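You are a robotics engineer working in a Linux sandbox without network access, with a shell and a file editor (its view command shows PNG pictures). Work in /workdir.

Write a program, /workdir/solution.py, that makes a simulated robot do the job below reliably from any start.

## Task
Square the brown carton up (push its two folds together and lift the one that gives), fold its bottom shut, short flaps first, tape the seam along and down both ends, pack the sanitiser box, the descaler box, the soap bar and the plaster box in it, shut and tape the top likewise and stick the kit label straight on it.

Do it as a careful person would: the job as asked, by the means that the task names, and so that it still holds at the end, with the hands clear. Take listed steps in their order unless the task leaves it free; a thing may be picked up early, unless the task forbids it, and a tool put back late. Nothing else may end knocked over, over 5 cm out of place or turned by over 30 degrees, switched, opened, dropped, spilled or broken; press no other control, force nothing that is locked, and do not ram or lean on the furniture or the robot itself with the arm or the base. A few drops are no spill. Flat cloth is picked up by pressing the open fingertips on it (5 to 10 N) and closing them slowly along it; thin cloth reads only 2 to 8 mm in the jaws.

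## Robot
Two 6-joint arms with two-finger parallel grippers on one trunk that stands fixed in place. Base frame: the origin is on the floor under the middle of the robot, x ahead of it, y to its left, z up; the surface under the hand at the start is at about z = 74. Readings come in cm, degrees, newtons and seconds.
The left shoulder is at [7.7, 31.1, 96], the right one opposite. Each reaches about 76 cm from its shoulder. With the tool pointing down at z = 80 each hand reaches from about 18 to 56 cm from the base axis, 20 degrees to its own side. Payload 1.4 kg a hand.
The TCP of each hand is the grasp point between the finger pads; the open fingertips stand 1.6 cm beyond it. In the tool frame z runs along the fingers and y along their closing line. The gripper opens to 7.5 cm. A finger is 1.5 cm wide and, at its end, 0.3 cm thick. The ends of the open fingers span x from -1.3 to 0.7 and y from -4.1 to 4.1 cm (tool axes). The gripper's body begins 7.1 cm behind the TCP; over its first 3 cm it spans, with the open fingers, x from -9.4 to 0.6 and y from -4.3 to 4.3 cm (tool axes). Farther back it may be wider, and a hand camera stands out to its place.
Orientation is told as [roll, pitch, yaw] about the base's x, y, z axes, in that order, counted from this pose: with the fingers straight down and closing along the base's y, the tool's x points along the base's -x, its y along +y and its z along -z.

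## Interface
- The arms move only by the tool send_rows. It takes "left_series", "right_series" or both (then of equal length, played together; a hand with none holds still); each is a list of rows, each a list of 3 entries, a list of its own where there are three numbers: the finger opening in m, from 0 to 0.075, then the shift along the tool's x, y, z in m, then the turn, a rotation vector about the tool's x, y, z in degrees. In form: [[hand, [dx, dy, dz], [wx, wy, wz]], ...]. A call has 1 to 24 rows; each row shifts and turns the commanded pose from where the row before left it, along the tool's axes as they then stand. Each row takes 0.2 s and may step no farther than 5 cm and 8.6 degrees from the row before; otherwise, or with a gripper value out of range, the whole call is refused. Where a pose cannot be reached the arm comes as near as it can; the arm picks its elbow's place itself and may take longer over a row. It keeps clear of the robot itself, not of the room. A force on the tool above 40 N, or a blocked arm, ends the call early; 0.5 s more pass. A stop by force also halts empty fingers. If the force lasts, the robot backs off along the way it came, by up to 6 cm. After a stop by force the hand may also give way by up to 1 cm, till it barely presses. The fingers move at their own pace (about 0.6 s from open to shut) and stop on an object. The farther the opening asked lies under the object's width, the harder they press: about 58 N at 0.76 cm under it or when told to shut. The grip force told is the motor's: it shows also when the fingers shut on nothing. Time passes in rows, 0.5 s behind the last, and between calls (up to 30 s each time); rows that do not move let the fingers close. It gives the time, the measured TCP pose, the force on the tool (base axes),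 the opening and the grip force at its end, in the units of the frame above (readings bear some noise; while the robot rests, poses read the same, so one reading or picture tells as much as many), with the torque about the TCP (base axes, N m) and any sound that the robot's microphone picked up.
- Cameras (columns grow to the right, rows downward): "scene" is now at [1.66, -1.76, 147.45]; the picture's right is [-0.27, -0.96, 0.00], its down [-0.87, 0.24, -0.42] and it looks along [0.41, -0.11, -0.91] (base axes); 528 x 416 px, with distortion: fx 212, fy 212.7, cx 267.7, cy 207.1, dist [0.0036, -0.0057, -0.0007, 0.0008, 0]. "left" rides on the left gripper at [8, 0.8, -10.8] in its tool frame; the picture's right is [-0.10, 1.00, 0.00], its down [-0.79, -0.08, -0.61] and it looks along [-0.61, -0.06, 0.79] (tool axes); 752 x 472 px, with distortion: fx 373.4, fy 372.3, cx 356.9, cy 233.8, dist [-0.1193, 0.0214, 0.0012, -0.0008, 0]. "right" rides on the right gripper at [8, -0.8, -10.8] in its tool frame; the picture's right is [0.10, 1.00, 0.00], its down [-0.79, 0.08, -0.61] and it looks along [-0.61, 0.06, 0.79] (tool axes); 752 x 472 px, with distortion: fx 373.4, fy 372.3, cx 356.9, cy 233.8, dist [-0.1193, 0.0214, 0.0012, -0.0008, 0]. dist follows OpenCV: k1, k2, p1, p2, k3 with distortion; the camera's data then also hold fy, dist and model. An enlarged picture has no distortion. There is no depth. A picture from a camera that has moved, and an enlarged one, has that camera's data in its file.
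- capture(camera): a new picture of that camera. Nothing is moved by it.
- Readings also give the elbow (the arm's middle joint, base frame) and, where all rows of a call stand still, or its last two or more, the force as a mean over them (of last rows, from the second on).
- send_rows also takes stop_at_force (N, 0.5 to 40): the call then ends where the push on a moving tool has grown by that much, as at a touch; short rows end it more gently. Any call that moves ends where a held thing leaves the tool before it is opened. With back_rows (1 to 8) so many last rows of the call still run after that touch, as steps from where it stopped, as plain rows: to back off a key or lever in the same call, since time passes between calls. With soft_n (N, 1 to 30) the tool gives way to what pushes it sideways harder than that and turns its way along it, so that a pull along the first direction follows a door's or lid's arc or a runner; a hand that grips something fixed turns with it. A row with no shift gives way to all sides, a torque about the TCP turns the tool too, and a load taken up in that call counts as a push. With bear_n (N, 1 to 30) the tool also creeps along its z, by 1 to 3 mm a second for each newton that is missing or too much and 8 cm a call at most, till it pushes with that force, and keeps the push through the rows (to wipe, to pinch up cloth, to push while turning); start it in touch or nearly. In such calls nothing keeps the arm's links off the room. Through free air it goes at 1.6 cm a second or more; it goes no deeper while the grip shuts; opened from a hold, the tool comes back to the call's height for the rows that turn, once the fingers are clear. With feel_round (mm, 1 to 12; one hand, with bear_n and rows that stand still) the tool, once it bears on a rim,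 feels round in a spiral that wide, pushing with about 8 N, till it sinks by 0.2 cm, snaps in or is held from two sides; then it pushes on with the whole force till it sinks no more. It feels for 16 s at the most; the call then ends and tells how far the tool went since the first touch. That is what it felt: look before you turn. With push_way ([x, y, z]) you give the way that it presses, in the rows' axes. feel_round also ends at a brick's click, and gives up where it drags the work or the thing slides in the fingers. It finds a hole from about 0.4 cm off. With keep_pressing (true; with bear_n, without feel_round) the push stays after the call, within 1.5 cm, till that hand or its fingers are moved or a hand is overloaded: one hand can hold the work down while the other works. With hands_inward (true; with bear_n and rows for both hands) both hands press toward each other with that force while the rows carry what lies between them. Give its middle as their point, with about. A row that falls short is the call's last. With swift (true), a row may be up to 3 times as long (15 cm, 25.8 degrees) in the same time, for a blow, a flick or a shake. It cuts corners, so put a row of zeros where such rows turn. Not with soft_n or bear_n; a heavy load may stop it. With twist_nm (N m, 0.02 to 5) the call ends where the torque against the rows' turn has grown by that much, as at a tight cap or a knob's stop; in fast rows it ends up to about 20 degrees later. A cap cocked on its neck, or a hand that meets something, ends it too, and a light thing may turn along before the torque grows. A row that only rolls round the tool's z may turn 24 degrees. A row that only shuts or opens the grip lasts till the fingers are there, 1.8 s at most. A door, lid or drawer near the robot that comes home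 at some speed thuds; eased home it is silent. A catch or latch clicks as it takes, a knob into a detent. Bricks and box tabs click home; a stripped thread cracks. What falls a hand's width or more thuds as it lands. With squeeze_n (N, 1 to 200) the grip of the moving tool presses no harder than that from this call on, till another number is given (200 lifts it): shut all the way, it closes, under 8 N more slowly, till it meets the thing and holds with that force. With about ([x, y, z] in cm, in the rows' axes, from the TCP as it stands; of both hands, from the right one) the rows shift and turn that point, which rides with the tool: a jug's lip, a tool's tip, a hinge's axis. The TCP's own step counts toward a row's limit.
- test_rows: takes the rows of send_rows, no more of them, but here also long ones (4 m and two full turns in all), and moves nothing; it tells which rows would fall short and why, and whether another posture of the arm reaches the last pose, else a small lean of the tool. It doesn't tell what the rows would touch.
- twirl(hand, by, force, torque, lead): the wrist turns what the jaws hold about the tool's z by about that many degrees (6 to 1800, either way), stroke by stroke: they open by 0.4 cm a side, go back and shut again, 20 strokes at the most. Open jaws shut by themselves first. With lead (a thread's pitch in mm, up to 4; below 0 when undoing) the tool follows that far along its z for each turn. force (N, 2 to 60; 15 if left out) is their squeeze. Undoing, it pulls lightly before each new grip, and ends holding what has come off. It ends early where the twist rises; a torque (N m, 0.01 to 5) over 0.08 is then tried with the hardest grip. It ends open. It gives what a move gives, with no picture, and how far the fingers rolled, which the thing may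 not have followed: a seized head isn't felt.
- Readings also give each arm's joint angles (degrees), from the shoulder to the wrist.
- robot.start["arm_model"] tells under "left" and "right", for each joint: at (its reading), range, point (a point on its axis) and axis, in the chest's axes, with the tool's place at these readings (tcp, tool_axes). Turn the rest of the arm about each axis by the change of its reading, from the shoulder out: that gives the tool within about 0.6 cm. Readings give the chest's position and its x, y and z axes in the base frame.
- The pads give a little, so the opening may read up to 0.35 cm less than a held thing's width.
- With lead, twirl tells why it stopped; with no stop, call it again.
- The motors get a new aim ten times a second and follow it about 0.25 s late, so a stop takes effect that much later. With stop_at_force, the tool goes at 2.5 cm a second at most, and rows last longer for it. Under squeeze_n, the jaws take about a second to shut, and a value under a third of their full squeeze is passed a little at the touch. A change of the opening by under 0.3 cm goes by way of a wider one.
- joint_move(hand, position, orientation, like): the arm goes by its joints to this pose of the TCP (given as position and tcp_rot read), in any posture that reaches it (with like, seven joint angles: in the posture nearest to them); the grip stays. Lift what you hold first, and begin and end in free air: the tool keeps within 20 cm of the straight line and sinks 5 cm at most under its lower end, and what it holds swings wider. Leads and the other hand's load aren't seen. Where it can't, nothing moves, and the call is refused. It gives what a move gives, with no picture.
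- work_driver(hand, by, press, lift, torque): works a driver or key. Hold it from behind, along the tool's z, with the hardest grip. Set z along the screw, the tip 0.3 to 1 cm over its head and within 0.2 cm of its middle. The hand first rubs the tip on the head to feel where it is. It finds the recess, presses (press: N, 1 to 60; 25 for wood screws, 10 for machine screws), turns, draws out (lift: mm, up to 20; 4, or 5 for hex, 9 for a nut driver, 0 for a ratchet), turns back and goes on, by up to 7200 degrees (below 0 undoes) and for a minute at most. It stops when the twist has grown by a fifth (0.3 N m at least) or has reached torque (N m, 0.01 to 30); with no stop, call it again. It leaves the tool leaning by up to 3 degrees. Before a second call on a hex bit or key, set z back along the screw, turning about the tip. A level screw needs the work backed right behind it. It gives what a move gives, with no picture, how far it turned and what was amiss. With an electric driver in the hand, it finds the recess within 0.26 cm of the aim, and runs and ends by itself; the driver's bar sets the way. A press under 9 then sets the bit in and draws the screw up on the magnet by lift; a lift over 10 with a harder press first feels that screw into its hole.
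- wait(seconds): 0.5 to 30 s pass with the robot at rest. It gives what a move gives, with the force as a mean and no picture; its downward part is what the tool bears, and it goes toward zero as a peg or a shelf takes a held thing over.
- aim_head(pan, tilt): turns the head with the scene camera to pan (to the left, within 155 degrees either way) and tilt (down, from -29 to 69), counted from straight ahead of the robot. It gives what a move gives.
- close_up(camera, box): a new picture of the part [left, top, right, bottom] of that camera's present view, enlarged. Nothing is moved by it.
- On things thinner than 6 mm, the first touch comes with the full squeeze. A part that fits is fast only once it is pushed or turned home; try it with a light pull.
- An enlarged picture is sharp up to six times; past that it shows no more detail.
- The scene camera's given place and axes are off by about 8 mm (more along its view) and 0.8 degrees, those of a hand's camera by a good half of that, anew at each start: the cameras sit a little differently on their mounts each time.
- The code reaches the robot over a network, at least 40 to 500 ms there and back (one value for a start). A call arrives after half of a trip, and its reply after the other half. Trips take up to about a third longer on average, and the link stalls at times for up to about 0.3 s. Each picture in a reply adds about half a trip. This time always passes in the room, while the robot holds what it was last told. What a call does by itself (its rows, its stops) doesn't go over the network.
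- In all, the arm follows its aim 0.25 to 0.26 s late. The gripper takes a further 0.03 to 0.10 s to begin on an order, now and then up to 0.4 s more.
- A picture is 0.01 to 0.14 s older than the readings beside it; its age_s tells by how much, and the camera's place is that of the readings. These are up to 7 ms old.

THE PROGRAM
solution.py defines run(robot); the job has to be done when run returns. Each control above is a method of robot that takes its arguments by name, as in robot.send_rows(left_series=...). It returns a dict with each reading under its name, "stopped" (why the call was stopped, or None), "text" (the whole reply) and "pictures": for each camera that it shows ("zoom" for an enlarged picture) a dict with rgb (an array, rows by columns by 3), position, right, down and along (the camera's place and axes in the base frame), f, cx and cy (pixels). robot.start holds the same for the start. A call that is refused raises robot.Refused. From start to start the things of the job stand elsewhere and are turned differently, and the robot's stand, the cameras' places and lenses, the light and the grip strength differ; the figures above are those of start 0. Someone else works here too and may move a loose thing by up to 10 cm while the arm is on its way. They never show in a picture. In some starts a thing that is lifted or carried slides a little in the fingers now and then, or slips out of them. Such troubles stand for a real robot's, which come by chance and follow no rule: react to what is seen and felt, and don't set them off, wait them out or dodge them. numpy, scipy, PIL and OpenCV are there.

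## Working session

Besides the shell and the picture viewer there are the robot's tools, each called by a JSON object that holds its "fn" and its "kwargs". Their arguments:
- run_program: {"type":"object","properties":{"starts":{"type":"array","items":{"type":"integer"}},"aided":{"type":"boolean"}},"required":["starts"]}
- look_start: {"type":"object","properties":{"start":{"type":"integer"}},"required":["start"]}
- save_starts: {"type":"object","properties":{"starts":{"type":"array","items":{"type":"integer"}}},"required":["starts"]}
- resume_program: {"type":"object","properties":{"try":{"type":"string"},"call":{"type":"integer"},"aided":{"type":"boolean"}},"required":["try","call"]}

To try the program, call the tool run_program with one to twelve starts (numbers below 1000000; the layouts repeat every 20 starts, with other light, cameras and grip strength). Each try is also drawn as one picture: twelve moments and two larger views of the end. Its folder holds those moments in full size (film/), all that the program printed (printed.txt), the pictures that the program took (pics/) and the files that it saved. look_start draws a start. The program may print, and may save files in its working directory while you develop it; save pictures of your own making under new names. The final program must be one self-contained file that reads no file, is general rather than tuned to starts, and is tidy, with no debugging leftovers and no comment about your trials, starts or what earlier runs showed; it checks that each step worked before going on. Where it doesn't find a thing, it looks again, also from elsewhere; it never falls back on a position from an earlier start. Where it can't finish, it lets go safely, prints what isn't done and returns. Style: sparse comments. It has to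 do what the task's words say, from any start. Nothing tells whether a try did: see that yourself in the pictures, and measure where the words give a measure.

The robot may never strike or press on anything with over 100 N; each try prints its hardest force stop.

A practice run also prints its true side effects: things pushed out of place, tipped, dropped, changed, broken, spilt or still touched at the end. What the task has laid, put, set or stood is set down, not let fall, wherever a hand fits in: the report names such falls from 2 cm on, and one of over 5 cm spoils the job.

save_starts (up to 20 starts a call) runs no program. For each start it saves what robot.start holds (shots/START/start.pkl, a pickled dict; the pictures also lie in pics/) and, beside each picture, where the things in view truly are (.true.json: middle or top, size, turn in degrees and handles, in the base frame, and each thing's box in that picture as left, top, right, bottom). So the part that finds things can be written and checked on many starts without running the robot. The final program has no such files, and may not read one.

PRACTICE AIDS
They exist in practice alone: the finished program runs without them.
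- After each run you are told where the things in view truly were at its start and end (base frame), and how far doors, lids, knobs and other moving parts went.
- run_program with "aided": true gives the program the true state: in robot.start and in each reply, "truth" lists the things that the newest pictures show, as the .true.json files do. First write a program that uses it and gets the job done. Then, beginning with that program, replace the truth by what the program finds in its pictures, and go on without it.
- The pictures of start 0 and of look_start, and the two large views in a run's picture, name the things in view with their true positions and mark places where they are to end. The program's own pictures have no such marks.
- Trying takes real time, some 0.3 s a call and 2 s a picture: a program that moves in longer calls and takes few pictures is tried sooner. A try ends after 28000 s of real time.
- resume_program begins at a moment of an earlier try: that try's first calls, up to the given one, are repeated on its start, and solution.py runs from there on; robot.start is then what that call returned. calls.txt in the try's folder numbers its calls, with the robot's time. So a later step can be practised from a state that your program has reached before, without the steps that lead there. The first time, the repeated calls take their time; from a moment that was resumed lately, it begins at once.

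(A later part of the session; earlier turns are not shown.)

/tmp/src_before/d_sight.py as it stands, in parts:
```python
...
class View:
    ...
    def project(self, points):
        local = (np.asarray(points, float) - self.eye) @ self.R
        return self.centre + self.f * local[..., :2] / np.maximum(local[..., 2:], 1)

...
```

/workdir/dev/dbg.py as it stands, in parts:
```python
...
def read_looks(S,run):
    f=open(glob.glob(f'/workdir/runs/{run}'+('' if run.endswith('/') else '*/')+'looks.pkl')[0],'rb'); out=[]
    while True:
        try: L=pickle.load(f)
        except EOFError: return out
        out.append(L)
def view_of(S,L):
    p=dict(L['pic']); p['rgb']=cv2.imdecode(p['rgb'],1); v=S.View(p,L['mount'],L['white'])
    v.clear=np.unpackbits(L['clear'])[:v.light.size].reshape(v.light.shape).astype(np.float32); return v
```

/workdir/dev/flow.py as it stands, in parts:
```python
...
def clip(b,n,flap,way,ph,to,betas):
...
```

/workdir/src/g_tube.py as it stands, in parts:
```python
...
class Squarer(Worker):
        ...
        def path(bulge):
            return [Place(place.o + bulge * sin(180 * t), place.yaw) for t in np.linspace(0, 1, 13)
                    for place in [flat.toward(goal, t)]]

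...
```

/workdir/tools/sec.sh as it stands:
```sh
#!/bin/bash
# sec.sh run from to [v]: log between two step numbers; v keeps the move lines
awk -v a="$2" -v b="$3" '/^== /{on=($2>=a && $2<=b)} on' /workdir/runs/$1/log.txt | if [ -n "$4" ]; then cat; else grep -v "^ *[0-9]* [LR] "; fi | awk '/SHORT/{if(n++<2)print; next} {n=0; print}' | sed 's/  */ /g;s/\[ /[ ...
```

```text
start 78: the program ran to its end; ended at 972 s after 442 calls; force stops 0; side effects: none; picture: runs/118_start78/film.png
truly, at the start (base frame, cm): brown carton middle [42.7, -13.7, 74.2], turned -125.0 degrees; sanitiser box middle [30.2, 17.9, 76.6], turned 115.0 degrees; brown carton inside top [39.0, -11.1, 81.3], turned -125.0 degrees; descaler box middle [24.7, 28.6, 76.3], turned 120.0 degrees; soap bar middle [37.7, 21.8, 76.1], turned 115.0 degrees; plaster box middle [32.2, 32.5, 76.2], turned 120.0 degrees; kit label middle [48.4, 12.0, 81.5], turned -86.0 degrees; brown carton front bottom flap middle [35.6, -8.7, 74.2], turned to 0.0 degrees (shut 90.0, open 0.0); brown carton left bottom flap middle [37.7, -6.4, 74.8], turned to 0.0 degrees (shut 90.0, open 0.0); brown carton back bottom flap middle [27.6, -20.1, 75.1], turned to 0.0 degrees (shut 90.0, open 0.0); stores board middle [31.2, 25.2, 74.4], turned 118.0 degrees; brown carton left wall middle [44.4, -11.2, 74.8], turned to 2.0 degrees (shut 90.0, open 0.0); brown carton right bottom flap middle [26.2, -22.8, 74.4], turned to -0.0 degrees (shut 90.0, open 0.0); brown carton back wall middle [34.6, -25.1, 75.1], turned to 178.0 degrees (shut 90.0, open 0.0); label feeder middle [52.2, 12.2, 77.7], turned -86.0 degrees; brown carton left top flap middle [51.2, -15.9, 74.8], turned to 0.0 degrees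 (shut 90.0, open 0.0)
truly, at the end (base frame, cm): brown carton middle [50.2, -12.8, 89.3], turned -163.0 degrees; sanitiser box middle [30.2, 17.9, 76.6], turned 115.0 degrees; brown carton inside top [50.4, -13.6, 80.9], turned -163.0 degrees; descaler box middle [24.7, 28.6, 76.3], turned 120.0 degrees; soap bar middle [37.7, 21.8, 76.1], turned 115.0 degrees; plaster box middle [32.2, 32.5, 76.2], turned 120.0 degrees; kit label middle [48.4, 12.0, 81.5], turned -86.0 degrees; red tape gun middle [45.8, -51.9, 78.9], turned -141.0 degrees; stores board middle [31.2, 25.2, 74.4], turned 118.0 degrees; brown carton right wall middle [39.5, -12.7, 82.8], turned to 89.8 degrees (shut 90.0, open 0.0); folded teal t-shirt middle [53.4, 67.8, 76.9], turned -89.0 degrees; brown carton right bottom flap middle [44.2, -15.9, 80.7], turned to 86.8 degrees (shut 90.0, open 0.0); brown carton front bottom flap middle [51.7, -18.0, 83.6], turned to 50.3 degrees (shut 90.0, open 0.0); folded teal t-shirt middle [54.1, 68.1, 74.9], turned -91.0 degrees
truly, parts that move: brown carton front bottom flap turns from 90 (shut) to 0 (open) degrees: 0 at the start, -9.1 to 90.3 on the way, 50.3 at the end; brown carton left bottom flap turns from 90 (shut) to 0 (open) degrees: 0 at the start, 0 to 146.1 on the way, 86.8 at the end; brown carton back bottom flap turns from 90 (shut) to 0 (open) degrees: 0 at the start, -40.3 to 90.3 on the way, 63.7 at the end; brown carton left wall turns from 90 (shut) to 0 (open) degrees: 2 at the start, 2 to 135 on the way, 89.8 at the end; brown carton right bottom flap turns from 90 (shut) to 0 (open) degrees: -0 at the start, -0.2 to 144.8 on the way, 86.8 at the end; brown carton back wall turns from 90 (shut) to 0 (open) degrees: 178 at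 the start, 45 to 178 on the way, 90.2 at the end; brown carton left top flap turns from 90 (shut) to 0 (open) degrees: 0 at the start, 0 to 0 on the way, 0 at the end; brown carton back top flap turns from 90 (shut) to 0 (open) degrees: 0 at the start, -2.7 to 10 on the way, 0.7 at the end
tape, try 1: a move was stopped: stopped in row 23 (right hand): the held thing left the tool; the commanded pose is now the measured one
tape, try 2: the tape gun was not found
tape, try 3: the tape gun was not found
turn over, try 1: the carton has not turned over
turn over, try 2: the carton does not look as it should
turn over, try 3: the carton does not look as it should

start 79: the program ran to its end; ended at 1916 s after 906 calls; force stops 0; side effects: none; picture: runs/118_start79/film.png
truly, at the start (base frame, cm): brown carton middle [31.4, -13.4, 74.2], turned 8.0 degrees; sanitiser box middle [36.9, 28.2, 76.6], turned -108.0 degrees; brown carton inside top [32.0, -17.8, 81.3], turned 8.0 degrees; descaler box middle [33.7, 16.6, 76.3], turned -103.0 degrees; soap bar middle [28.9, 30.4, 76.1], turned -108.0 degrees; plaster box middle [25.6, 18.9, 76.2], turned -103.0 degrees; kit label middle [47.7, 10.9, 81.5], turned -99.0 degrees; brown carton left wall middle [28.4, -13.8, 74.8], turned to 2.0 degrees (shut 90.0, open 0.0); brown carton left top flap middle [27.3, -5.7, 74.8], turned to 0.0 degrees (shut 90.0, open 0.0); brown carton left bottom flap middle [29.5, -22.0, 74.8], turned to 0.0 degrees (shut 90.0, open 0.0); brown carton front top flap middle [30.2, -4.9, 74.2], turned to 0.0 degrees (shut 90.0, open 0.0); brown carton front bottom flap middle [32.6, -22.0, 74.2], turned to 0.0 degrees (shut 90.0, open 0.0); brown carton back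 wall middle [45.2, -11.5, 75.1], turned to 178.0 degrees (shut 90.0, open 0.0); brown carton back top flap middle [44.0, -2.9, 75.1], turned to 0.0 degrees (shut 90.0, open 0.0); brown carton back bottom flap middle [46.4, -20.0, 75.1], turned to 0.0 degrees (shut 90.0, open 0.0); stores board middle [31.3, 23.5, 74.4], turned -106.0 degrees
truly, at the end (base frame, cm): brown carton middle [41.6, -24.9, 79.2], turned 154.0 degrees; sanitiser box middle [48.2, -16.2, 76.4], turned -29.0 degrees; brown carton inside top [44.8, -18.4, 74.8], turned 154.0 degrees; descaler box middle [45.3, -22.8, 76.2], turned 152.0 degrees; soap bar middle [38.4, -19.1, 76.0], turned 150.0 degrees; plaster box middle [40.8, -13.4, 76.1], turned 151.0 degrees; kit label middle [43.7, -21.5, 84.5], turned -115.0 degrees; red tape gun middle [40.4, -45.4, 76.9], turned 10.0 degrees; brown carton front top flap middle [43.2, -21.7, 84.3], turned to 90.3 degrees (shut 90.0, open 0.0); stores board middle [31.3, 23.5, 74.4], turned -106.0 degrees; brown carton right top flap middle [38.7, -15.4, 83.9], turned to 90.0 degrees (shut 90.0, open 0.0); brown carton left top flap middle [50.5, -21.3, 83.9], turned to 90.0 degrees (shut 90.0, open 0.0); brown carton right wall middle [35.5, -13.9, 79.2], turned to 88.7 degrees (shut 90.0, open 0.0); brown carton front bottom flap middle [43.2, -21.7, 74.2], turned to 90.0 degrees (shut 90.0, open 0.0); brown carton back top flap middle [46.1, -15.1, 84.3], turned to 89.9 degrees (shut 90.0, open 0.0); brown carton left wall middle [53.8, -22.9, 79.2], turned to 88.7 degrees (shut 90.0, open 0.0)
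truly, parts that move: brown carton left wall turns from 90 (shut) to 0 (open) degrees: 2 at the start, 2 to 135 on the way, 88.7 at the end; brown carton left top flap turns from 90 (shut) to 0 (open) degrees: 0 at the start, -0.9 to 141.1 on the way, 90 at the end; brown carton left bottom flap turns from 90 (shut) to 0 (open) degrees: 0 at the start, 0 to 147.6 on the way, 89.7 at the end; brown carton front top flap turns from 90 (shut) to 0 (open) degrees: 0 at the start, -1 to 90.3 on the way, 90.3 at the end; brown carton front bottom flap turns from 90 (shut) to 0 (open) degrees: 0 at the start, -8.3 to 90.4 on the way, 90 at the end; brown carton back wall turns from 90 (shut) to 0 (open) degrees: 178 at the start, 45 to 178 on the way, 91.3 at the end; brown carton back top flap turns from 90 (shut) to 0 (open) degrees: 0 at the start, -16.3 to 90.3 on the way, 89.9 at the end; brown carton back bottom flap turns from 90 (shut) to 0 (open) degrees: 0 at the start, -52.9 to 90.3 on the way, 90 at the end
crack, try 1: the flap did not come up

start 81: the program ran to its end; ended at 420 s after 183 calls; force stops 0; side effects: none; picture: runs/118_start81/film.png
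truly, at the start (base frame, cm): brown carton middle [33.8, -28.2, 74.2], turned -73.0 degrees; sanitiser box middle [33.1, -8.1, 76.6], turned -180.0 degrees; brown carton inside top [29.6, -29.5, 81.3], turned -73.0 degrees; descaler box middle [21.1, -8.7, 76.3], turned -175.0 degrees; soap bar middle [32.7, 0.3, 76.1], turned -180.0 degrees; plaster box middle [20.7, -0.3, 76.2], turned -175.0 degrees; kit label middle [43.7, -1.6, 81.5], turned -97.0 degrees; brown carton left bottom flap middle [25.1, -27.7, 74.8], turned to 0.0 degrees (shut 90.0, open 0.0); stores board middle [26.9, -4.2, 74.4], turned -177.0 degrees; brown carton front bottom flap middle [25.6, -30.7, 74.2], turned to 0.0 degrees (shut 90.0, open 0.0); brown carton left wall middle [33.0, -25.4, 74.8], turned to 2.0 degrees (shut 90.0, open 0.0); brown carton back bottom flap middle [29.6, -44.1, 75.1], turned to 0.0 degrees (shut 90.0, open 0.0); brown carton back wall middle [37.8, -41.6, 75.1], turned to 178.0 degrees (shut 90.0, open 0.0); brown carton left top flap middle [40.9, -23.0, 74.8], turned to 0.0 degrees (shut 90.0, open 0.0); label feeder middle [47.5, -2.0, 77.7], turned -97.0 degrees; brown carton front top flap middle [42.1, -25.8, 74.2], turned to 0.0 degrees (shut 90.0, open 0.0)
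truly, at the end (base frame, cm): brown carton middle [46.0, -21.5, 74.2], turned -102.0 degrees; sanitiser box middle [32.7, -5.6, 76.6], turned -174.0 degrees; brown carton inside top [41.6, -20.5, 81.3], turned -102.0 degrees; descaler box middle [20.9, -7.4, 76.3], turned -169.0 degrees; soap bar middle [31.6, 2.6, 76.1], turned -174.0 degrees; plaster box middle [19.7, 0.9, 76.2], turned -169.0 degrees; kit label middle [43.7, -1.6, 81.5], turned -97.0 degrees; red tape gun middle [33.8, -59.4, 76.9], turned 8.0 degrees; brown carton right bottom flap middle [34.3, -36.3, 74.4], turned to -0.1 degrees (shut 90.0, open 0.0); brown carton back bottom flap middle [34.6, -33.3, 75.0], turned to 0.5 degrees (shut 90.0, open 0.0); brown carton back wall middle [43.0, -35.2, 75.1], turned to 178.0 degrees (shut 90.0, open 0.0); folded teal t-shirt middle [48.3, 57.8, 76.9], turned -89.0 degrees; folded teal t-shirt middle [49.0, 58.1, 74.9], turned -91.0 degrees; brown carton back top flap middle [51.4, -37.0, 75.1], turned to -1.1 degrees (shut 90.0, open 0.0); brown carton front bottom flap middle [37.6, -19.6, 74.2], turned to 0.4 degrees (shut 90.0, open 0.0); brown carton left bottom flap middle [38.6, -16.8, 74.8], turned to -0.1 degrees (shut 90.0, open 0.0)
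truly, parts that move: brown carton left bottom flap turns from 90 (shut) to 0 (open) degrees: 0 at the start, -0.1 to 0 on the way, -0.1 at the end; brown carton front bottom flap turns from 90 (shut) to 0 (open) degrees: 0 at the start, 0 to 0.5 on the way, 0.4 at the end; brown carton left wall turns from 90 (shut) to 0 (open) degrees: 2 at the start, 2 to 2 on the way, 2 at the end; brown carton back bottom flap turns from 90 (shut) to 0 (open) degrees: 0 at the start, -0.4 to 0.5 on the way, 0.5 at the end; brown carton back wall turns from 90 (shut) to 0 (open) degrees: 178 at the start, 178 to 178 on the way, 178 at the end; brown carton left top flap turns from 90 (shut) to 0 (open) degrees: 0 at the start, 0 to 0 on the way, -0 at the end; brown carton front top flap turns from 90 (shut) to 0 (open) degrees: 0 at the start, 0 to 0.4 on the way, 0.4 at the end; brown carton back top flap turns from 90 (shut) to 0 (open) degrees: 0 at the start, -1.3 to 0 on the way, -1.1 at the end
crack, try 1: the flap did not come up
crack, try 2: the flap did not come up
crack, try 3: the flap did not come up

start 83: the program ran to its end; ended at 1889 s after 882 calls; force stops 0; side effects: none; picture: runs/118_start83/film.png
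truly, at the start (base frame, cm): brown carton middle [54.0, -16.2, 74.2], turned -108.0 degrees; sanitiser box middle [43.9, 6.3, 76.6], turned 93.0 degrees; brown carton inside top [49.8, -14.8, 81.3], turned -108.0 degrees; descaler box middle [42.7, 18.3, 76.3], turned 98.0 degrees; soap bar middle [52.3, 7.1, 76.1], turned 93.0 degrees; plaster box middle [51.1, 19.1, 76.2], turned 98.0 degrees; kit label middle [63.2, 10.0, 81.5], turned -90.0 degrees; brown carton back bottom flap middle [41.5, -26.9, 75.1], turned to 0.0 degrees (shut 90.0, open 0.0); brown carton front bottom flap middle [45.8, -13.5, 74.2], turned to 0.0 degrees (shut 90.0, open 0.0); brown carton left bottom flap middle [47.1, -10.8, 74.8], turned to 0.0 degrees (shut 90.0, open 0.0); brown carton back wall middle [49.7, -29.5, 75.1], turned to 178.0 degrees (shut 90.0, open 0.0); brown carton left wall middle [54.9, -13.3, 74.8], turned to 2.0 degrees (shut 90.0, open 0.0); brown carton back top flap middle [57.9, -32.2, 75.1], turned to 0.0 degrees (shut 90.0, open 0.0); brown carton front top flap middle [62.2, -18.9, 74.2], turned to 0.0 degrees (shut 90.0, open 0.0); brown carton left top flap middle [62.8, -15.9, 74.8], turned to 0.0 degrees (shut 90.0, open 0.0); stores board middle [47.5, 12.7, 74.4], turned 96.0 degrees
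truly, at the end (base frame, cm): brown carton middle [42.0, -23.6, 79.2], turned 152.0 degrees; sanitiser box middle [49.0, -15.0, 76.5], turned -29.0 degrees; descaler box middle [45.9, -21.0, 76.1], turned -29.0 degrees; soap bar middle [39.1, -17.3, 76.0], turned 150.0 degrees; plaster box middle [41.6, -11.7, 76.1], turned 150.0 degrees; kit label middle [44.2, -20.2, 84.5], turned -118.0 degrees; brown carton front top flap middle [43.6, -20.5, 84.3], turned to 90.3 degrees (shut 90.0, open 0.0); brown carton right top flap middle [39.3, -14.0, 83.9], turned to 90.0 degrees (shut 90.0, open 0.0); red tape gun middle [54.0, -52.8, 76.9], turned -2.0 degrees; brown carton left top flap middle [50.9, -20.3, 83.9], turned to 90.0 degrees (shut 90.0, open 0.0); brown carton right wall middle [36.1, -12.4, 79.2], turned to 88.2 degrees (shut 90.0, open 0.0); brown carton back top flap middle [46.6, -13.9, 84.3], turned to 90.0 degrees (shut 90.0, open 0.0); brown carton left wall middle [54.1, -21.9, 79.2], turned to 88.2 degrees (shut 90.0, open 0.0)
truly, parts that move: brown carton back bottom flap turns from 90 (shut) to 0 (open) degrees: 0 at the start, -43.6 to 90.3 on the way, 90 at the end; brown carton front bottom flap turns from 90 (shut) to 0 (open) degrees: 0 at the start, -8.9 to 90.3 on the way, 90 at the end; brown carton left bottom flap turns from 90 (shut) to 0 (open) degrees: 0 at the start, 0 to 146.8 on the way, 89.7 at the end; brown carton back wall turns from 90 (shut) to 0 (open) degrees: 178 at the start, 45 to 178 on the way, 91.8 at the end; brown carton left wall turns from 90 (shut) to 0 (open) degrees: 2 at the start, 2 to 135 on the way, 88.2 at the end; brown carton back top flap turns from 90 (shut) to 0 (open) degrees: 0 at the start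, -16.2 to 90.3 on the way, 90 at the end; brown carton front top flap turns from 90 (shut) to 0 (open) degrees: 0 at the start, -1.1 to 90.3 on the way, 90.3 at the end; brown carton left top flap turns from 90 (shut) to 0 (open) degrees: 0 at the start, -1.4 to 141.1 on the way, 90 at the end

start 84: the program ran to its end; ended at 2011 s after 937 calls; force stops 3, the hardest at 41 N; side effects: none; picture: runs/118_start84/film.png
truly, at the start (base frame, cm): brown carton middle [51.8, -18.5, 74.2], turned -78.0 degrees; sanitiser box middle [48.2, 16.5, 76.6], turned -89.0 degrees; brown carton inside top [47.4, -19.4, 81.3], turned -78.0 degrees; descaler box middle [49.0, 4.5, 76.3], turned -84.0 degrees; soap bar middle [39.9, 15.9, 76.1], turned -89.0 degrees; plaster box middle [40.6, 4.0, 76.2], turned -84.0 degrees; kit label middle [60.7, 14.7, 81.5], turned -104.0 degrees; brown carton left bottom flap middle [43.1, -17.2, 74.8], turned to 0.0 degrees (shut 90.0, open 0.0); brown carton front bottom flap middle [43.3, -20.2, 74.2], turned to 0.0 degrees (shut 90.0, open 0.0); brown carton left wall middle [51.2, -15.6, 74.8], turned to 2.0 degrees (shut 90.0, open 0.0); brown carton back bottom flap middle [46.1, -33.9, 75.1], turned to 0.0 degrees (shut 90.0, open 0.0); stores board middle [44.4, 10.2, 74.4], turned -86.0 degrees; brown carton left top flap middle [59.2, -13.9, 74.8], turned to 0.0 degrees (shut 90.0, open 0.0); brown carton back wall middle [54.6, -32.2, 75.1], turned to 178.0 degrees (shut 90.0, open 0.0); brown carton front top flap middle [60.2, -16.8, 74.2], turned to 0.0 degrees (shut 90.0, open 0.0)
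truly, at the end (base frame, cm): brown carton middle [39.8, -23.6, 79.2], turned 155.0 degrees; sanitiser box middle [41.3, -16.8, 76.4], turned -23.0 degrees; descaler box middle [44.5, -12.0, 76.9], turned 153.0 degrees; soap bar middle [44.1, -13.0, 80.4], turned 148.0 degrees; plaster box middle [37.3, -9.3, 78.2], turned 162.0 degrees; kit label middle [60.7, 14.7, 81.5], turned -104.0 degrees; brown carton front top flap middle [39.6, -24.0, 87.9], turned to -6.9 degrees (shut 90.0, open 0.0); red tape gun middle [47.9, -51.6, 76.9], turned 27.0 degrees; brown carton right top flap middle [36.1, -13.8, 85.8], turned to 57.7 degrees (shut 90.0, open 0.0); brown carton left top flap middle [51.8, -21.2, 87.5], turned to 0.3 degrees (shut 90.0, open 0.0); brown carton front bottom flap middle [41.3, -20.4, 74.2], turned to 90.0 degrees (shut 90.0, open 0.0); brown carton right wall middle [33.3, -12.7, 79.2], turned to 87.4 degrees (shut 90.0, open 0.0); brown carton left wall middle [51.8, -21.2, 79.2], turned to 87.4 degrees (shut 90.0, open 0.0); brown carton back top flap middle [45.3, -10.4, 87.9], turned to 0.8 degrees (shut 90.0, open 0.0); brown carton left bottom flap middle [48.5, -19.9, 74.5], turned to 89.7 degrees (shut 90.0, open 0.0)
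truly, parts that move: brown carton left bottom flap turns from 90 (shut) to 0 (open) degrees: 0 at the start, 0 to 146.9 on the way, 89.7 at the end; brown carton front bottom flap turns from 90 (shut) to 0 (open) degrees: 0 at the start, -7.8 to 90.3 on the way, 90 at the end; brown carton left wall turns from 90 (shut) to 0 (open) degrees: 2 at the start, 2 to 135 on the way, 87.4 at the end; brown carton back bottom flap turns from 90 (shut) to 0 (open) degrees: 0 at the start, -48.9 to 90.3 on the way, 90 at the end; brown carton left top flap turns from 90 (shut) to 0 (open) degrees: 0 at the start, -0.5 to 2.3 on the way, 0.3 at the end; brown carton back wall turns from 90 (shut) to 0 (open) degrees: 178 at the start, 45 to 178 on the way, 92.6 at the end; brown carton front top flap turns from 90 (shut) to 0 (open) degrees: 0 at the start, -19.5 to 8.5 on the way, -6.9 at the end; brown carton back top flap turns from 90 (shut) to 0 (open) degrees: 0 at the start, -6.4 to 4.8 on the way, 0.8 at the end
pack, try 1: the sanitiser box cannot be brought in reach
pack, try 1: the descaler box cannot be brought in reach
pack, try 1: a move was stopped: stopped in row 2 (right hand): the force on the tool passed its limit at 40 N (the readings are from after the stop); the commanded pose is now the measured one
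pack, try 1: a move was stopped: stopped in row 3 (right hand): the force on the tool passed its limit at 41 N (the readings are from after the stop); the commanded pose is now the measured one
pack, try 2: a move was stopped: stopped in row 1 (right hand): the force on the tool passed its limit at 40 N (the readings are from after the stop); the commanded pose is now the measured one
shut near flap, try 1: a move was stopped: stopped in row 5 (left hand): the arm was blocked; the commanded pose is now the measured one
shut near flap, try 2: a move was stopped: stopped in row 5 (left hand): the arm was blocked; the commanded pose is now the measured one
shut near flap, try 3: a flap does not give

start 85: the program ran to its end; ended at 1940 s after 820 calls; force stops 0; side effects: none; picture: runs/118_start85/film.png
truly, at the start (base frame, cm): brown carton middle [31.7, -20.2, 74.2], turned -91.0 degrees; sanitiser box middle [35.6, 24.3, 76.6], turned -90.0 degrees; brown carton inside top [27.3, -20.1, 81.3], turned -91.0 degrees; descaler box middle [36.1, 12.3, 76.3], turned -85.0 degrees; soap bar middle [27.2, 23.9, 76.1], turned -90.0 degrees; plaster box middle [27.7, 11.9, 76.2], turned -85.0 degrees; kit label middle [50.1, 8.5, 81.5], turned -104.0 degrees; stores board middle [31.7, 18.1, 74.4], turned -87.0 degrees; brown carton left wall middle [31.8, -17.2, 74.8], turned to 2.0 degrees (shut 90.0, open 0.0); brown carton left bottom flap middle [23.6, -17.0, 74.8], turned to 0.0 degrees (shut 90.0, open 0.0); brown carton left top flap middle [40.1, -17.4, 74.8], turned to 0.0 degrees (shut 90.0, open 0.0); brown carton front bottom flap middle [23.1, -20.0, 74.2], turned to 0.0 degrees (shut 90.0, open 0.0); brown carton front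 top flap middle [40.4, -20.4, 74.2], turned to 0.0 degrees (shut 90.0, open 0.0); label feeder middle [53.8, 7.6, 77.7], turned -104.0 degrees; brown carton back wall middle [31.4, -34.2, 75.1], turned to 178.0 degrees (shut 90.0, open 0.0); brown carton back bottom flap middle [22.8, -33.9, 75.1], turned to 0.0 degrees (shut 90.0, open 0.0)
truly, at the end (base frame, cm): brown carton middle [37.9, -24.2, 79.2], turned 157.0 degrees; sanitiser box middle [43.9, -14.8, 76.5], turned 150.0 degrees; brown carton inside top [40.7, -17.6, 74.8], turned 157.0 degrees; descaler box middle [41.8, -21.4, 76.2], turned 157.0 degrees; soap bar middle [34.6, -18.3, 76.0], turned 154.0 degrees; plaster box middle [36.3, -12.3, 76.2], turned 157.0 degrees; kit label middle [39.1, -20.6, 84.5], turned -114.0 degrees; red tape gun middle [36.6, -62.1, 76.9], turned 11.0 degrees; brown carton front top flap middle [39.3, -21.0, 84.3], turned to 90.3 degrees (shut 90.0, open 0.0); brown carton right top flap middle [34.4, -14.9, 84.0], turned to 90.0 degrees (shut 90.0, open 0.0); brown carton left top flap middle [46.6, -20.2, 84.0], turned to 90.0 degrees (shut 90.0, open 0.0); folded teal t-shirt middle [53.3, 62.8, 76.9], turned -89.0 degrees; stores board middle [31.7, 18.1, 74.4], turned -87.0 degrees; brown carton front bottom flap middle [39.3, -20.9, 74.2], turned to 89.6 degrees (shut 90.0, open 0.0); brown carton back top flap middle [41.7, -14.1, 84.4], turned to 89.9 degrees (shut 90.0, open 0.0); brown carton right wall middle [31.1, -13.6, 79.3], turned to 88.1 degrees (shut 90.0, open 0.0)
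truly, parts that move: brown carton left wall turns from 90 (shut) to 0 (open) degrees: 2 at the start, 2 to 135 on the way, 88.1 at the end; brown carton left bottom flap turns from 90 (shut) to 0 (open) degrees: 0 at the start, 0 to 146.8 on the way, 89.6 at the end; brown carton left top flap turns from 90 (shut) to 0 (open) degrees: 0 at the start, -0.9 to 141.2 on the way, 90 at the end; brown carton front bottom flap turns from 90 (shut) to 0 (open) degrees: 0 at the start, -9.1 to 90.3 on the way, 89.6 at the end; brown carton front top flap turns from 90 (shut) to 0 (open) degrees: 0 at the start, -1.6 to 90.4 on the way, 90.3 at the end; brown carton back wall turns from 90 (shut) to 0 (open) degrees: 178 at the start, 45 to 178 on the way, 91.9 at the end; brown carton back bottom flap turns from 90 (shut) to 0 (open) degrees: 0 at the start, -40.2 to 90.3 on the way, 89.6 at the end; brown carton back top flap turns from 90 (shut) to 0 (open) degrees: 0 at the start, -15.3 to 90.3 on the way, 89.9 at the end
```

```bash
cd /workdir; ls -ld --time-style=+%H:%M runs/118_* | awk '{print $6,$7}' | tr '\n' ' '; echo; tools/sec.sh 118_start81 2 2 v | grep -v " L " | cut -c1-150 | tail -32; echo; tools/sec.sh 118_start72 2 2 v | grep -v " L " | cut -c1-120 | grep -B9 "did not come"; tools/sec.sh 118_start79 2 2 v | grep -v " L " | cut -c1-120 | grep -B9 "did not come"
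```

```text
22:39 runs/118_start72 22:43 runs/118_start73 22:43 runs/118_start74 22:40 runs/118_start75 22:39 runs/118_start76 22:16 runs/118_start77 22:15 runs/118_start78 22:44 runs/118_start79 22:01 runs/118_start81 22:43 runs/118_start83 22:44 runs/118_start84 22:45 runs/118_start85 
 135 R [26 -47 102] err [0.4 0 0.1] [0 -1 -2] F [-1 2 -1] o 0.0 ld 0.4 bw=178 C[46.9 -27.3 72] 82 up[1 -0.1 0]
 see#41 lyi [47 -29 -98 4 0 3 0 0] m=0.98 err [0.2 -0.2 0] 0.1 2.0 [0, 0, -, 0]
!! crack, try 2: the flap did not come up
 141 R [26 -46.9 102.1] err [0 0.1 -0.1] [0 0 0] F [0 2 -1] o 0.0 ld 0.2
 142 R [25.9 -46.8 102] err [0 0.1 -0.1] [0 0 0] F [-1 1 -1] o 0.0 ld 0.1
 flat#42 lyi [47 -28 -98 4 0 0 0 0] m=0.95 err [0.2 -0.2 0] 0.3 2.0 [0, 0, -, 0]
 147 R [45.6 -34.6 79.2] err [-0.5 0.3 -0.2] [0 1 0] F [0 -1 0] o 0.0 ld 0.7 bw=178 C[46.9 -27.3 72] 82 up[1 -0.1 0]
 149 R [45.6 -34.6 76.2] err [-0.4 0.2 0.4] [0 1 0] F [-1 -1 14] o 0.0 ld 3.7
 151 R [40.5 -33.8 76.2] err [1 -0.2 0.5] [0 -2 0] F [-3 -2 10] o 0.0 ld 2.4
 152 R [41.5 -34.1 81.7] err [0 -0.1 -0.3] [0 0 0] F [0 1 -2] o 0.0 ld 1.2
 153 R [26 -47 102] err [0.1 -0.2 0.1] [-1 -1 0] F [0 1 0] o 0.0 ld 0.8 bw=178 C[44.1 -27.3 72] 76 up[1 -0.2 0]
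 flat#44 lyi [44 -28 -105 4 0 0 0 0] m=0.95 err [0.3 -0.2 0] 0.4 2.0 [0, 0, -, 0]
 159 R [29 -30.6 76.9] err [-0.4 -0.1 -0.3] [0 1 0] F [-1 0 1] o 0.0 ld 0.4 bw=178 C[44.1 -27.3 72] 76 up[1 -0.2 0]
 160 R [29 -30.6 76.9] err [-0.1 0.1 -0.1] [0 0 0] F [0 -1 -2] o 0.0 ld 0.9
 163 R [29 -30.6 74.4] err [-0.2 0.2 1.1] [0 0 0] F [-2 -1 4] o 0.0 ld 0.0 bw=178 C[44.1 -27.3 72] 76 up[1 -0.2 0]
 STOP 165 stopped in row 11 (left hand): the arm was blocked (hand on something outside); the comman
 STOP 166 stopped in row 4 (left hand): the arm was blocked (hand on something outside); the command
 166 R [28.8 -30.4 75.5] err [0.1 0 0] [0 0 0] F [0 -1 1] o 0.0 ld 0.0
 STOP 167 stopped in row 4 (left hand): the arm was blocked (hand on something outside); the command
 167 R [28.8 -30.4 75.5] err [0.1 0 0] [0 0 0] F [0 1 1] o 0.0 ld 0.0
 168 R [28.8 -30.4 75.5] err [-0.1 0 0] [0 0 0] F [1 0 0] o 0.0 ld 0.1
 169 R [30.5 -31 75.8] err [0 0.2 0.3] [0 0 0] F [-4 0 3] o 0.0 ld 2.2 bw=178 C[44.2 -27.5 71.9] 76 up[1 -0.3 0]
 170 R [30.2 -30.9 75.4] err [0 0.5 0.1] [1 0 1] F [-3 -2 1] o 0.0 ld 3.2 bw=178 C[44.2 -27.5 71.9] 76 up[1 -0.2 0]
 171 R [32.7 -31.6 80.8] err [3.9 0.1 3.3] [0 -10 1] F [0 0 -2] o 0.0 ld 0.6 bw=178 C[44.9 -27.4 71.9] 78 up[1 -0.2 0]
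 173 R [29.7 -30.8 78.8] err [-0.5 0.1 -0.2] [0 1 0] F [-1 0 1] o 0.0 ld 0.2 bw=178 C[44.9 -27.4 71.9] 78 up[1 -0.2 0]
 174 R [28.6 -30.5 83.4] err [0.1 0 0.1] [0 0 -1] F [0 0 -2] o 0.0 ld 0.6
 175 R [26 -47 102] err [0.1 0.1 0.3] [0 -1 -2] F [-1 2 -1] o 0.0 ld 0.3 bw=178 C[44.8 -27 72] 77 up[1 -0.2 0]
 see#46 lyi [45 -28 -103 4 0 4 0 0] m=0.97 err [0.2 -0.3 0] -0.1 2.0 [0, 0, -, 0]
!! crack, try 3: the flap did not come up
 181 R [25.8 -46.8 101.9] err [0 0.1 -0.1] [0 0 0] F [-1 1 -1] o 0.0 ld 0.1
 182 R [25.8 -46.7 101.8] err [-0.1 0.1 -0.1] [1 0 0] F [-1 1 -1] o 0.0 ld 0.1
GAVE UP 'crack' failed 3 times

 73 R [32.1 -32.6 76.9] err [-0.1 -0.1 0.1] [0 0 0] F [-1 1 0] o 0.01 ld 0.4
 75 R [32.1 -32.6 74.4] err [-0.3 0 1.2] [1 0 0] F [0 0 4] o 0.01 ld 0.0 bw=178 C[46.5 -27 72] 84 up[1 -0.1 0]
 78 R [33.7 -32.8 75.9] err [-0.3 0 0] [0 1 0] F [-4 -3 4] o 0.01 ld 2.3 bw=178 C[46.5 -27.1 71.9] 84 up[1 -0.1 0]
 79 R [33.1 -32.7 75.5] err [0 0.3 0.1] [1 0 1] F [-3 -2 1] o 0.01 ld 2.3 bw=178 C[46.5 -27.1 71.9] 84 up[1 -0.1 0]
 80 R [35.9 -33 80.8] err [3 0.2 2.3] [1 -8 1] F [-1 -1 -1] o 0.01 ld 1.2 bbf=-10 bw=178 C[47.6 -26.9 71.9] 87 up[1 -0.1
 82 R [32.8 -32.7 78.8] err [-0.3 0.5 -0.1] [2 1 1] F [0 1 2] o 0.01 ld 0.3 bbf=-10 bw=178 C[47.6 -26.9 71.9] 87 up[1 -0
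 83 R [31.6 -32.6 83.4] err [-0.1 -0.2 -0.1] [0 0 0] F [0 -1 -1] o 0.01 ld 0.7
 84 R [26 -47 102] err [0.4 -0.1 0] [-1 -1 -2] F [0 -1 -1] o 0.01 ld 1.1 bw=178 bbf=-10 C[47.6 -26.9 72] 87 up[1 -0.1 0]
 see#33 lyi [48 -28 -94 4 0 -6 0 0] m=0.98 err [0 -0.2 -0.1] 0.2 2.0 [0, -10, 0, 0]
!! crack, try 1: the flap did not come up
 86 R [35.8 -21 76.9] err [0 0.1 0] [0 0 0] F [-2 0 1] o 0.0 ld 0.3 bw=178 C[49.4 -13.5 72] -89 up[1 0 0]
 88 R [35.8 -21 74.4] err [-0.1 0.1 1.1] [0 0 0] F [0 0 3] o 0.0 ld 0.0 bw=178 C[49.4 -13.5 72] -89 up[1 0 0]
 91 R [37.4 -21 75.8] err [-0.2 0.1 0.2] [0 1 0] F [-4 0 2] o 0.0 ld 2.5 bw=178 C[49.4 -13.5 71.9] -89 up[1 0 0]
 92 R [36.7 -21 75.3] err [-0.1 0.3 0.1] [1 0 1] F [-3 -3 1] o 0.0 ld 3.1 bw=178 C[49.4 -13.5 71.9] -89 up[1 0 0]
 93 R [39.5 -21 80.7] err [-1.5 0.2 -1.2] [0 3 1] F [-7 -2 -4] o 0.0 ld 7.9 bbf=-33 bw=178 C[49.5 -13.5 71.9] -89 up[1 0
 95 R [36.4 -21 78.7] err [-0.5 -0.2 -0.5] [0 1 0] F [-1 -1 2] o 0.0 ld 0.1 bbf=-15 bw=178 C[49.5 -13.5 71.9] -89 up[1 0
 96 R [35.4 -21 83.4] err [-0.1 0 0] [0 0 0] F [-2 0 0] o 0.0 ld 0.1
 97 R [26 -47 102] err [0 0.1 0] [0 0 -1] F [1 0 -2] o 0.0 ld 0.7 bw=178 bbf=-15 C[49.5 -13.5 72] -89 up[1 0 0]
 see#35 lyi [50 -15 -89 4 0 -13 0 0] m=0.98 err [-0.2 -0.1 -0.2] 0.4 2.0 [-, -15, 0, -]
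!! crack, try 1: the flap did not come up
```

```bash
cd /workdir; tools/sec.sh 118_start84 13 16 | grep -v "see#\|settle" | cut -c1-170; echo; tools/sec.sh 118_start72 13 17 | grep "packed\|press\|!!" | cut -c1-170
```

```text
== 13 pack sanitiser box call 409 t 990
 sanitiser box#78 [48.3 16.5] 91 err [-0.1 0] 0
 plaster box#79 [40.7 3.9] 96 err [-0.1 0.1] 0
 relay r [40 -37] 0 0 (0, 10)
 sanitiser box#80 [48.3 16.5] 91 err [-0.1 0] 0
 relay l [40.7 3.9] 276 0.8 (0, 0)
 sanitiser box#81 [40.9 4.1] 97 err [-0.1 0.1] 0
 relay r [40 -16] -30 0 (0, 10)
 sanitiser box#82 [40.5 -16.2] 149 err [-0.4 0.1] 0
 descaler box#83 [49.1 4.5] 96 err [-0.1 0] 0
 relay l [40.7 3.9] 276 0.8 (0, 20)
 sanitiser box#84 [40.5 -16.2] 149 err [-0.4 0.1] 0
 descaler box#85 [40.5 4.1] 97 err [-0.1 0] 0
 relay l [49.1 4.5] 276 0.8 (0, 20)
!! pack, try 1: the sanitiser box cannot be brought in reach
 packed#87 True
== 14 pack descaler box call 524 t 1215
 descaler box#89 [49.1 4.6] 97 err [-0.1 0] 0
 relay l [40.7 3.9] 276 0.8 (0, 20)
 descaler box#90 [40.3 4] 97 err [-0.1 0] 0
 relay r [40 -16] -30 0 (0, 10)
 descaler box#93 [43.5 -16.2] 145 err [-2.4 0.8] 1
 soap bar#94 [39.9 15.9] 92 err [0 0] -1
 relay r [49.1 4.5] 96 0.8 (0, 40)
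 descaler box#96 [43.5 -16.2] 145 err [-2.4 0.8] 1
 soap bar#97 [49.3 4.2] 95 err [0 0] 0
 relay l [40.7 3.9] 276 0.8 (0, 30)
 descaler box#98 [43.5 -16.2] 145 err [-2.4 0.8] 1
 soap bar#99 [40.6 3.7] 97 err [-0.1 0] 0
 relay l [49.1 4.5] 276 0.8 (0, 20)
!! pack, try 1: the descaler box cannot be brought in reach
 packed#101 True sanitiser[-2.5 0.5 2.5] -2 t4
== 15 pack soap bar call 647 t 1455
 soap bar#103 [49 4.8] 97 err [-0.1 0] -1
 relay l [40.7 3.9] 276 0.8 (0, 20)
 soap bar#104 [40.2 4] 96 err [0 0] 0
 relay r [40 -16] -30 0 (0, 0)
 STOP 686 stopped in row 2 (right hand): the force on the tool passed its limit at 40 N (the reading
!! pack, try 1: a move was stopped: stopped in row 2 (right hand): the force on the tool passed its limit at 40 N (the readings are from after the stop); the commanded po
 relay r [40.2 4] 96 0.8 (0, 0)
 packed#106 True sanitiser[-2 1 3.5] 3 t40 descaler[-1.3 4.3 5] -1 t40
== 16 pack plaster box call 702 t 1568
 plaster box#108 [40.2 -37] -1 err [-0.2 0.1] -1
 STOP 723 stopped in row 3 (right hand): the force on the tool passed its limit at 41 N (the reading
!! pack, try 1: a move was stopped: stopped in row 3 (right hand): the force on the tool passed its limit at 41 N (the readings are from after the stop); the commanded po
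 relay r [40.2 -37] -1 0 (np.float64(1.8), 6)
 packed#113 False sanitiser[-1.9 -0.8 2.4] 4 t4 descaler[-0.9 4.3 3.3] 1 t43 soap[-1.1 1.6 6.3] -7 t25
 plaster box#114 [39.8 -37.1] -3 err [-0.1 0.1] -1
 STOP 771 stopped in row 1 (right hand): the force on the tool passed its limit at 40 N (the reading
!! pack, try 2: a move was stopped: stopped in row 1 (right hand): the force on the tool passed its limit at 40 N (the readings are from after the stop); the commanded po
 packed#117 True sanitiser[-1.7 -0.3 2.4] 1 t4 descaler[-0.7 5.4 2.9] -3 t90 soap[-0.6 4.2 6.4] -8 t0 plaster[-8.3 5 4.2] 28 t90

 packed#95 True sanitiser[0.7 2.9 2.4] 1 t3
 packed#100 True sanitiser[0.8 3.2 2.4] -1 t3 descaler[2.1 -3.7 2.2] 1 t4
 packed#107 True sanitiser[0.8 3.2 2.4] -2 t3 descaler[2.1 -3.8 2.2] 0 t4 soap[-5.7 -3.2 2] 0 t0
 packed#112 True sanitiser[0.9 3.2 2.4] -1 t3 descaler[2.2 -3.8 2.2] 1 t5 soap[-5.6 -3.3 2] 1 t0 plaster[-6.4 3.5 3.8] -9 t29
 press l 54 r 4.8 side -0.0 lean 36 f 3.5 [-0.2 -0.3 0] -0.2 89.1 [56, -1, 0, 1]
 press l 113 r 6.0 side 0.3 lean 38 f 0.0 [-0.1 -0.2 0] -0.1 89.2 [118, -1, -1, 1]
!! shut near flap, try 1: a move was stopped: stopped in row 1 (left hand): the arm was blocked; the commanded pose is now the measured one
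 press l 115 r 6.1 side 0.3 lean 38 f 0.0 [-0.3 -0.3 0] -0.6 89.2 [119, -1, 0, 1]
!! shut near flap, try 2: a move was stopped: stopped in row 1 (left hand): the arm was blocked; the commanded pose is now the measured one
 press l 116 r 6.1 side 0.4 lean 38 f 0.0 [-0.3 -0.2 0] -0.2 89.2 [120, -1, -1, 1]
!! shut near flap, try 3: a move was stopped: stopped in row 1 (left hand): the arm was blocked; the commanded pose is now the measured one
```

```bash
cd /workdir; tools/sec.sh 118_start81 2 2 v | sed 's/ bw=178//;s/ up\[.*//;s/ o 0.0[0-9]* / /' | cut -c1-105 | grep -v "\[2[56][.0-9]* -*4[67]" | sed -n '1,38p'; for k in 72 76 83; do tools/sec.sh 118_start$k 13 13 v | grep " R " | tail -8 | head -5 | cut -c1-72; done; python - <<'E'
import sys; sys.path.insert(0,'tools')
from looks import *
ims=[]
for run in '118_start77/','118_start78/','116_start55/':
    Ls=dbg.read_looks(S,run); L=[l for l in Ls if l['step']=='tape' and 'red tape gun' in l['T'] and l['by']=='sweep' and l['T']['red tape gun']['tilt']>45]
    L=L[2]; v=dbg.view_of(S,L); t=L['T']['red tape gun']; print(run,L['k'],t)
    c=v.project(np.array(t['centre'])).astype(int); ims.append(cv2.resize((np.clip(v.rgb*1.2,0,1)*255).astype(np.uint8)[max(0,c[1]-100):c[1]+100,max(0,c[0]-100):c[0]+100],(400,400)))
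Ls=dbg.read_looks(S,'118_start81/'); L=[l for l in Ls if l['by']=='confirm_carton'][-1]; v=dbg.view_of(S,L); ims.append(cv2.resize((np.clip(v.rgb*1.2,0,1)*255).astype(np.uint8),(500,400)))
cv2.imwrite('view/a.png',np.hstack(ims)[...,::-1])
E
```

```text
== 2 crack call 61 t 118
 flat#32 lyi [36 -35 -74 4 0 0 0 0] m=0.95 err [0 -0.2 0] 0.3 2.0 [0, 0, -, 0]
 64 L [30.1 -29.4 78.9] err [-0.2 0 -0.5] [1 0 0] F [-2 3 1] ld 0.5 C[35.5 -33.7 72] -74
 65 R [37.2 -40.9 79.2] err [-0.7 0.4 -0.5] [1 2 0] F [0 0 1] ld 0.5 C[35.5 -33.7 72] -74
 67 L [30.1 -29.4 75.9] err [0 -0.2 0.7] [0 -1 0] F [-2 6 12] ld 8.6 C[35.5 -33.7 71.9] -73
 67 R [37.2 -40.9 76.2] err [-0.5 0.2 0.5] [0 1 0] F [-3 -1 17] ld 2.9
 STOP 68 stopped in row 24 (left hand): the arm was blocked; the commanded pose is now the measured
 68 L [40.9 -20.1 75.9] err [-0.4 -1 0.8] [-2 0 -1] F [-1 1 2] ld 0.0 C[43.6 -27.5 71.9] 79
 68 R [40.5 -33.8 76.2] err [1 -0.3 0.6] [0 -3 0] F [-1 1 4] ld 0.0
 STOP 69 stopped in row 3 (left hand): the arm was blocked; the commanded pose is now the measured 
 69 L [40.9 -20.1 75.9] err [-0.4 -1 0.8] [-2 0 -1] F [-1 2 2] ld 0.0 C[43.6 -27.5 71.9] 79
 69 R [40.5 -33.8 76.2] err [1 -0.3 0.5] [-1 -2 0] F [-1 0 5] ld 0.0
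 STOP 70 stopped in row 3 (left hand): the arm was blocked; the commanded pose is now the measured 
 70 L [40.9 -20.1 75.9] err [-0.4 -0.9 0.8] [-2 0 -1] F [-1 1 3] ld 0.0 C[43.6 -27.5 71.9] 79
 70 R [40.5 -33.8 76.2] err [1 -0.3 0.5] [0 -2 0] F [-1 1 4] ld 0.0
 STOP 71 stopped in row 3 (left hand): the arm was blocked; the commanded pose is now the measured 
 71 L [40.9 -20.1 75.9] err [-0.4 -1 0.8] [-2 0 -1] F [-1 1 3] ld 0.0 C[43.6 -27.4 71.9] 79
 71 R [40.5 -33.8 76.2] err [1 -0.3 0.6] [0 -2 0] F [-1 1 5] ld 0.0
 72 L [40.9 -20.1 75.9] err [-0.3 -0.7 0.6] [-2 0 -1] F [-1 -2 5] ld 6.5 C[43.6 -27.4 71.9] 79
 72 R [40.5 -33.8 76.2] err [0.6 -0.2 0.4] [0 -1 0] F [3 -3 12] ld 7.2
 73 L [40.6 -20.8 81.5] err [0 0.1 -0.4] [0 0 1] F [0 0 -1] ld 2.2 C[43.6 -27.5 72] 78
 73 R [41.1 -34 81.6] err [0 0 -0.2] [0 0 0] F [0 0 -2] ld 1.1
 flat#34 lyi [44 -29 -102 4 0 0 0 0] m=0.95 err [0.2 -0.2 0] 0.2 2.0 [0, 0, -, 0]
 81 L [40.5 -21.1 78.9] err [-0.5 -0.1 -0.1] [0 0 0] F [-2 1 1] ld 0.7 C[43.6 -27.5 72] 78
 82 R [45.8 -35.5 79.2] err [-0.4 0.2 0] [0 1 0] F [0 0 1] ld 0.9 C[43.6 -27.5 72] 78
 84 L [40.5 -21.1 75.9] err [-0.5 -0.3 0.6] [-1 1 -1] F [-3 5 9] ld 6.2 C[43.7 -27.6 71.9] 79
 84 R [45.8 -35.5 76.2] err [-0.3 0.1 0.4] [0 0 0] F [-2 -1 14] ld 3.8
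 85 L [40.9 -20.1 75.9] err [0.2 -0.3 0.6] [-1 0 0] F [0 -4 6] ld 6.4 C[44 -27.8 71.9] 75
 85 R [44.3 -35.2 76.2] err [0.9 -0.4 0.5] [-1 -2 0] F [-3 -2 9] ld 3.3
 86 L [41.1 -20.4 81.5] err [0 -0.1 -0.2] [0 0 0] F [-1 0 0] ld 2.0 C[44 -27.9 72] 75
 86 R [45.1 -35.6 81.7] err [0 -0.2 -0.2] [-1 0 0] F [0 1 -1] ld 1.2
 flat#36 lyi [44 -29 -106 4 0 0 0 0] m=0.95 err [0.2 -0.2 0] 0.3 2.0 [0, 0, -, 0]
 92 L [42.1 -25.7 79] err [-0.4 -0.1 -0.1] [-1 0 0] F [-3 4 0] ld 0.7 C[44 -27.9 72] 75
 93 R [28.9 -30.8 76.9] err [-0.2 -0.1 -0.2] [0 1 0] F [0 -1 2] ld 0.5 C[44 -27.9 72] 75
 94 L [42.1 -25.7 79] err [0.1 -0.2 0.2] [-1 -1 0] F [-1 1 -1] ld 1.2 C[44 -27.9 72] 75
 94 R [28.9 -30.8 76.9] err [-0.1 0.1 -0.2] [0 0 0] F [1 -1 -1] ld 0.4
 95 L [42.1 -25.7 79] err [0.2 -0.2 0.2] [-1 -1 1] F [0 -2 0] ld 1.0 C[44 -27.9 72] 75
 95 R [28.9 -30.8 76.9] err [-0.2 0.1 0] [0 0 0] F [1 0 0] ld 0.5
 572 R [-2.5 2.7 8.9] err [-0.2 0 -0.2] [1 0 0] F [-2 0 0] o 4.6 ld 1.3 
 573 R [-2.5 2.7 8.9] err [-0.6 -0.4 -0.3] [-1 1 1] F [-2 -1 -1] o 4.6 l
 574 R [-0.4 2.7 5.6] err [-0.6 -0.4 -0.4] [0 1 1] F [-3 0 -1] o 4.6 ld 
 575 R [-0.4 2.7 4.3] err [-0.8 -0.4 0.2] [0 1 1] F [-2 0 5] o 4.6 ld 1.
 576 R [-0.4 2.7 4.3] err [-0.6 -0.3 -0.2] [0 1 1] F [-1 0 2] o 5.76 ld 
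 424 R [-2.5 2.7 8.9] err [-0.1 -0.2 -0.4] [0 0 0] F [1 1 -1] o 4.61 ld 
 425 R [-2.5 2.7 8.9] err [0.1 -0.1 -0.2] [0 0 0] F [0 0 -2] o 4.61 ld 2
 426 R [-0.4 2.7 5.6] err [-0.1 -0.5 -0.5] [0 1 0] F [-3 -1 -1] o 4.61 l
 427 R [-0.4 2.7 4.3] err [-0.2 -0.5 -0.5] [0 1 0] F [0 0 3] o 4.61 ld 0
 428 R [-0.4 2.7 4.3] err [0.1 -0.2 -0.5] [0 0 0] F [0 0 2] o 5.76 ld 0.
 430 R [-2.5 2.7 8.9] err [-0.2 0.1 -0.1] [0 0 0] F [0 1 -2] o 4.59 ld 2
 431 R [-2.5 2.7 8.9] err [0.1 0 0.1] [0 0 0] F [0 1 -2] o 4.59 ld 1.9 b
 432 R [-0.4 2.7 5.6] err [-0.4 -0.3 -0.4] [0 1 0] F [-3 -1 0] o 4.59 ld
 433 R [-0.4 2.7 4.3] err [-0.3 -0.2 0.1] [0 1 0] F [-1 0 4] o 4.59 ld 1
 434 R [-0.4 2.7 4.3] err [-0.1 0.1 -0.2] [0 0 0] F [0 1 1] o 5.78 ld 1.
118_start77/ 63 {'name': 'red tape gun', 'centre': [40.7, -45.5, 76.7], 'size': [30.7, 12.5, 5.8], 'yaw': 69.0, 'tilt': 176, 'foot_top_z': [72.7, 80.8], 'handles': [[35.7, -53.6, 76.1]]}
118_start78/ 69 {'name': 'red tape gun', 'centre': [45.8, -51.9, 78.9], 'size': [30.7, 12.5, 5.8], 'yaw': -141.0, 'tilt': 90, 'foot_top_z': [67.6, 90.3], 'handles': [[53.1, -46.1, 77.2]]}Traceback (most recent call last):
  File "<stdin>", line 6, in <module>
IndexError: list index out of range
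```

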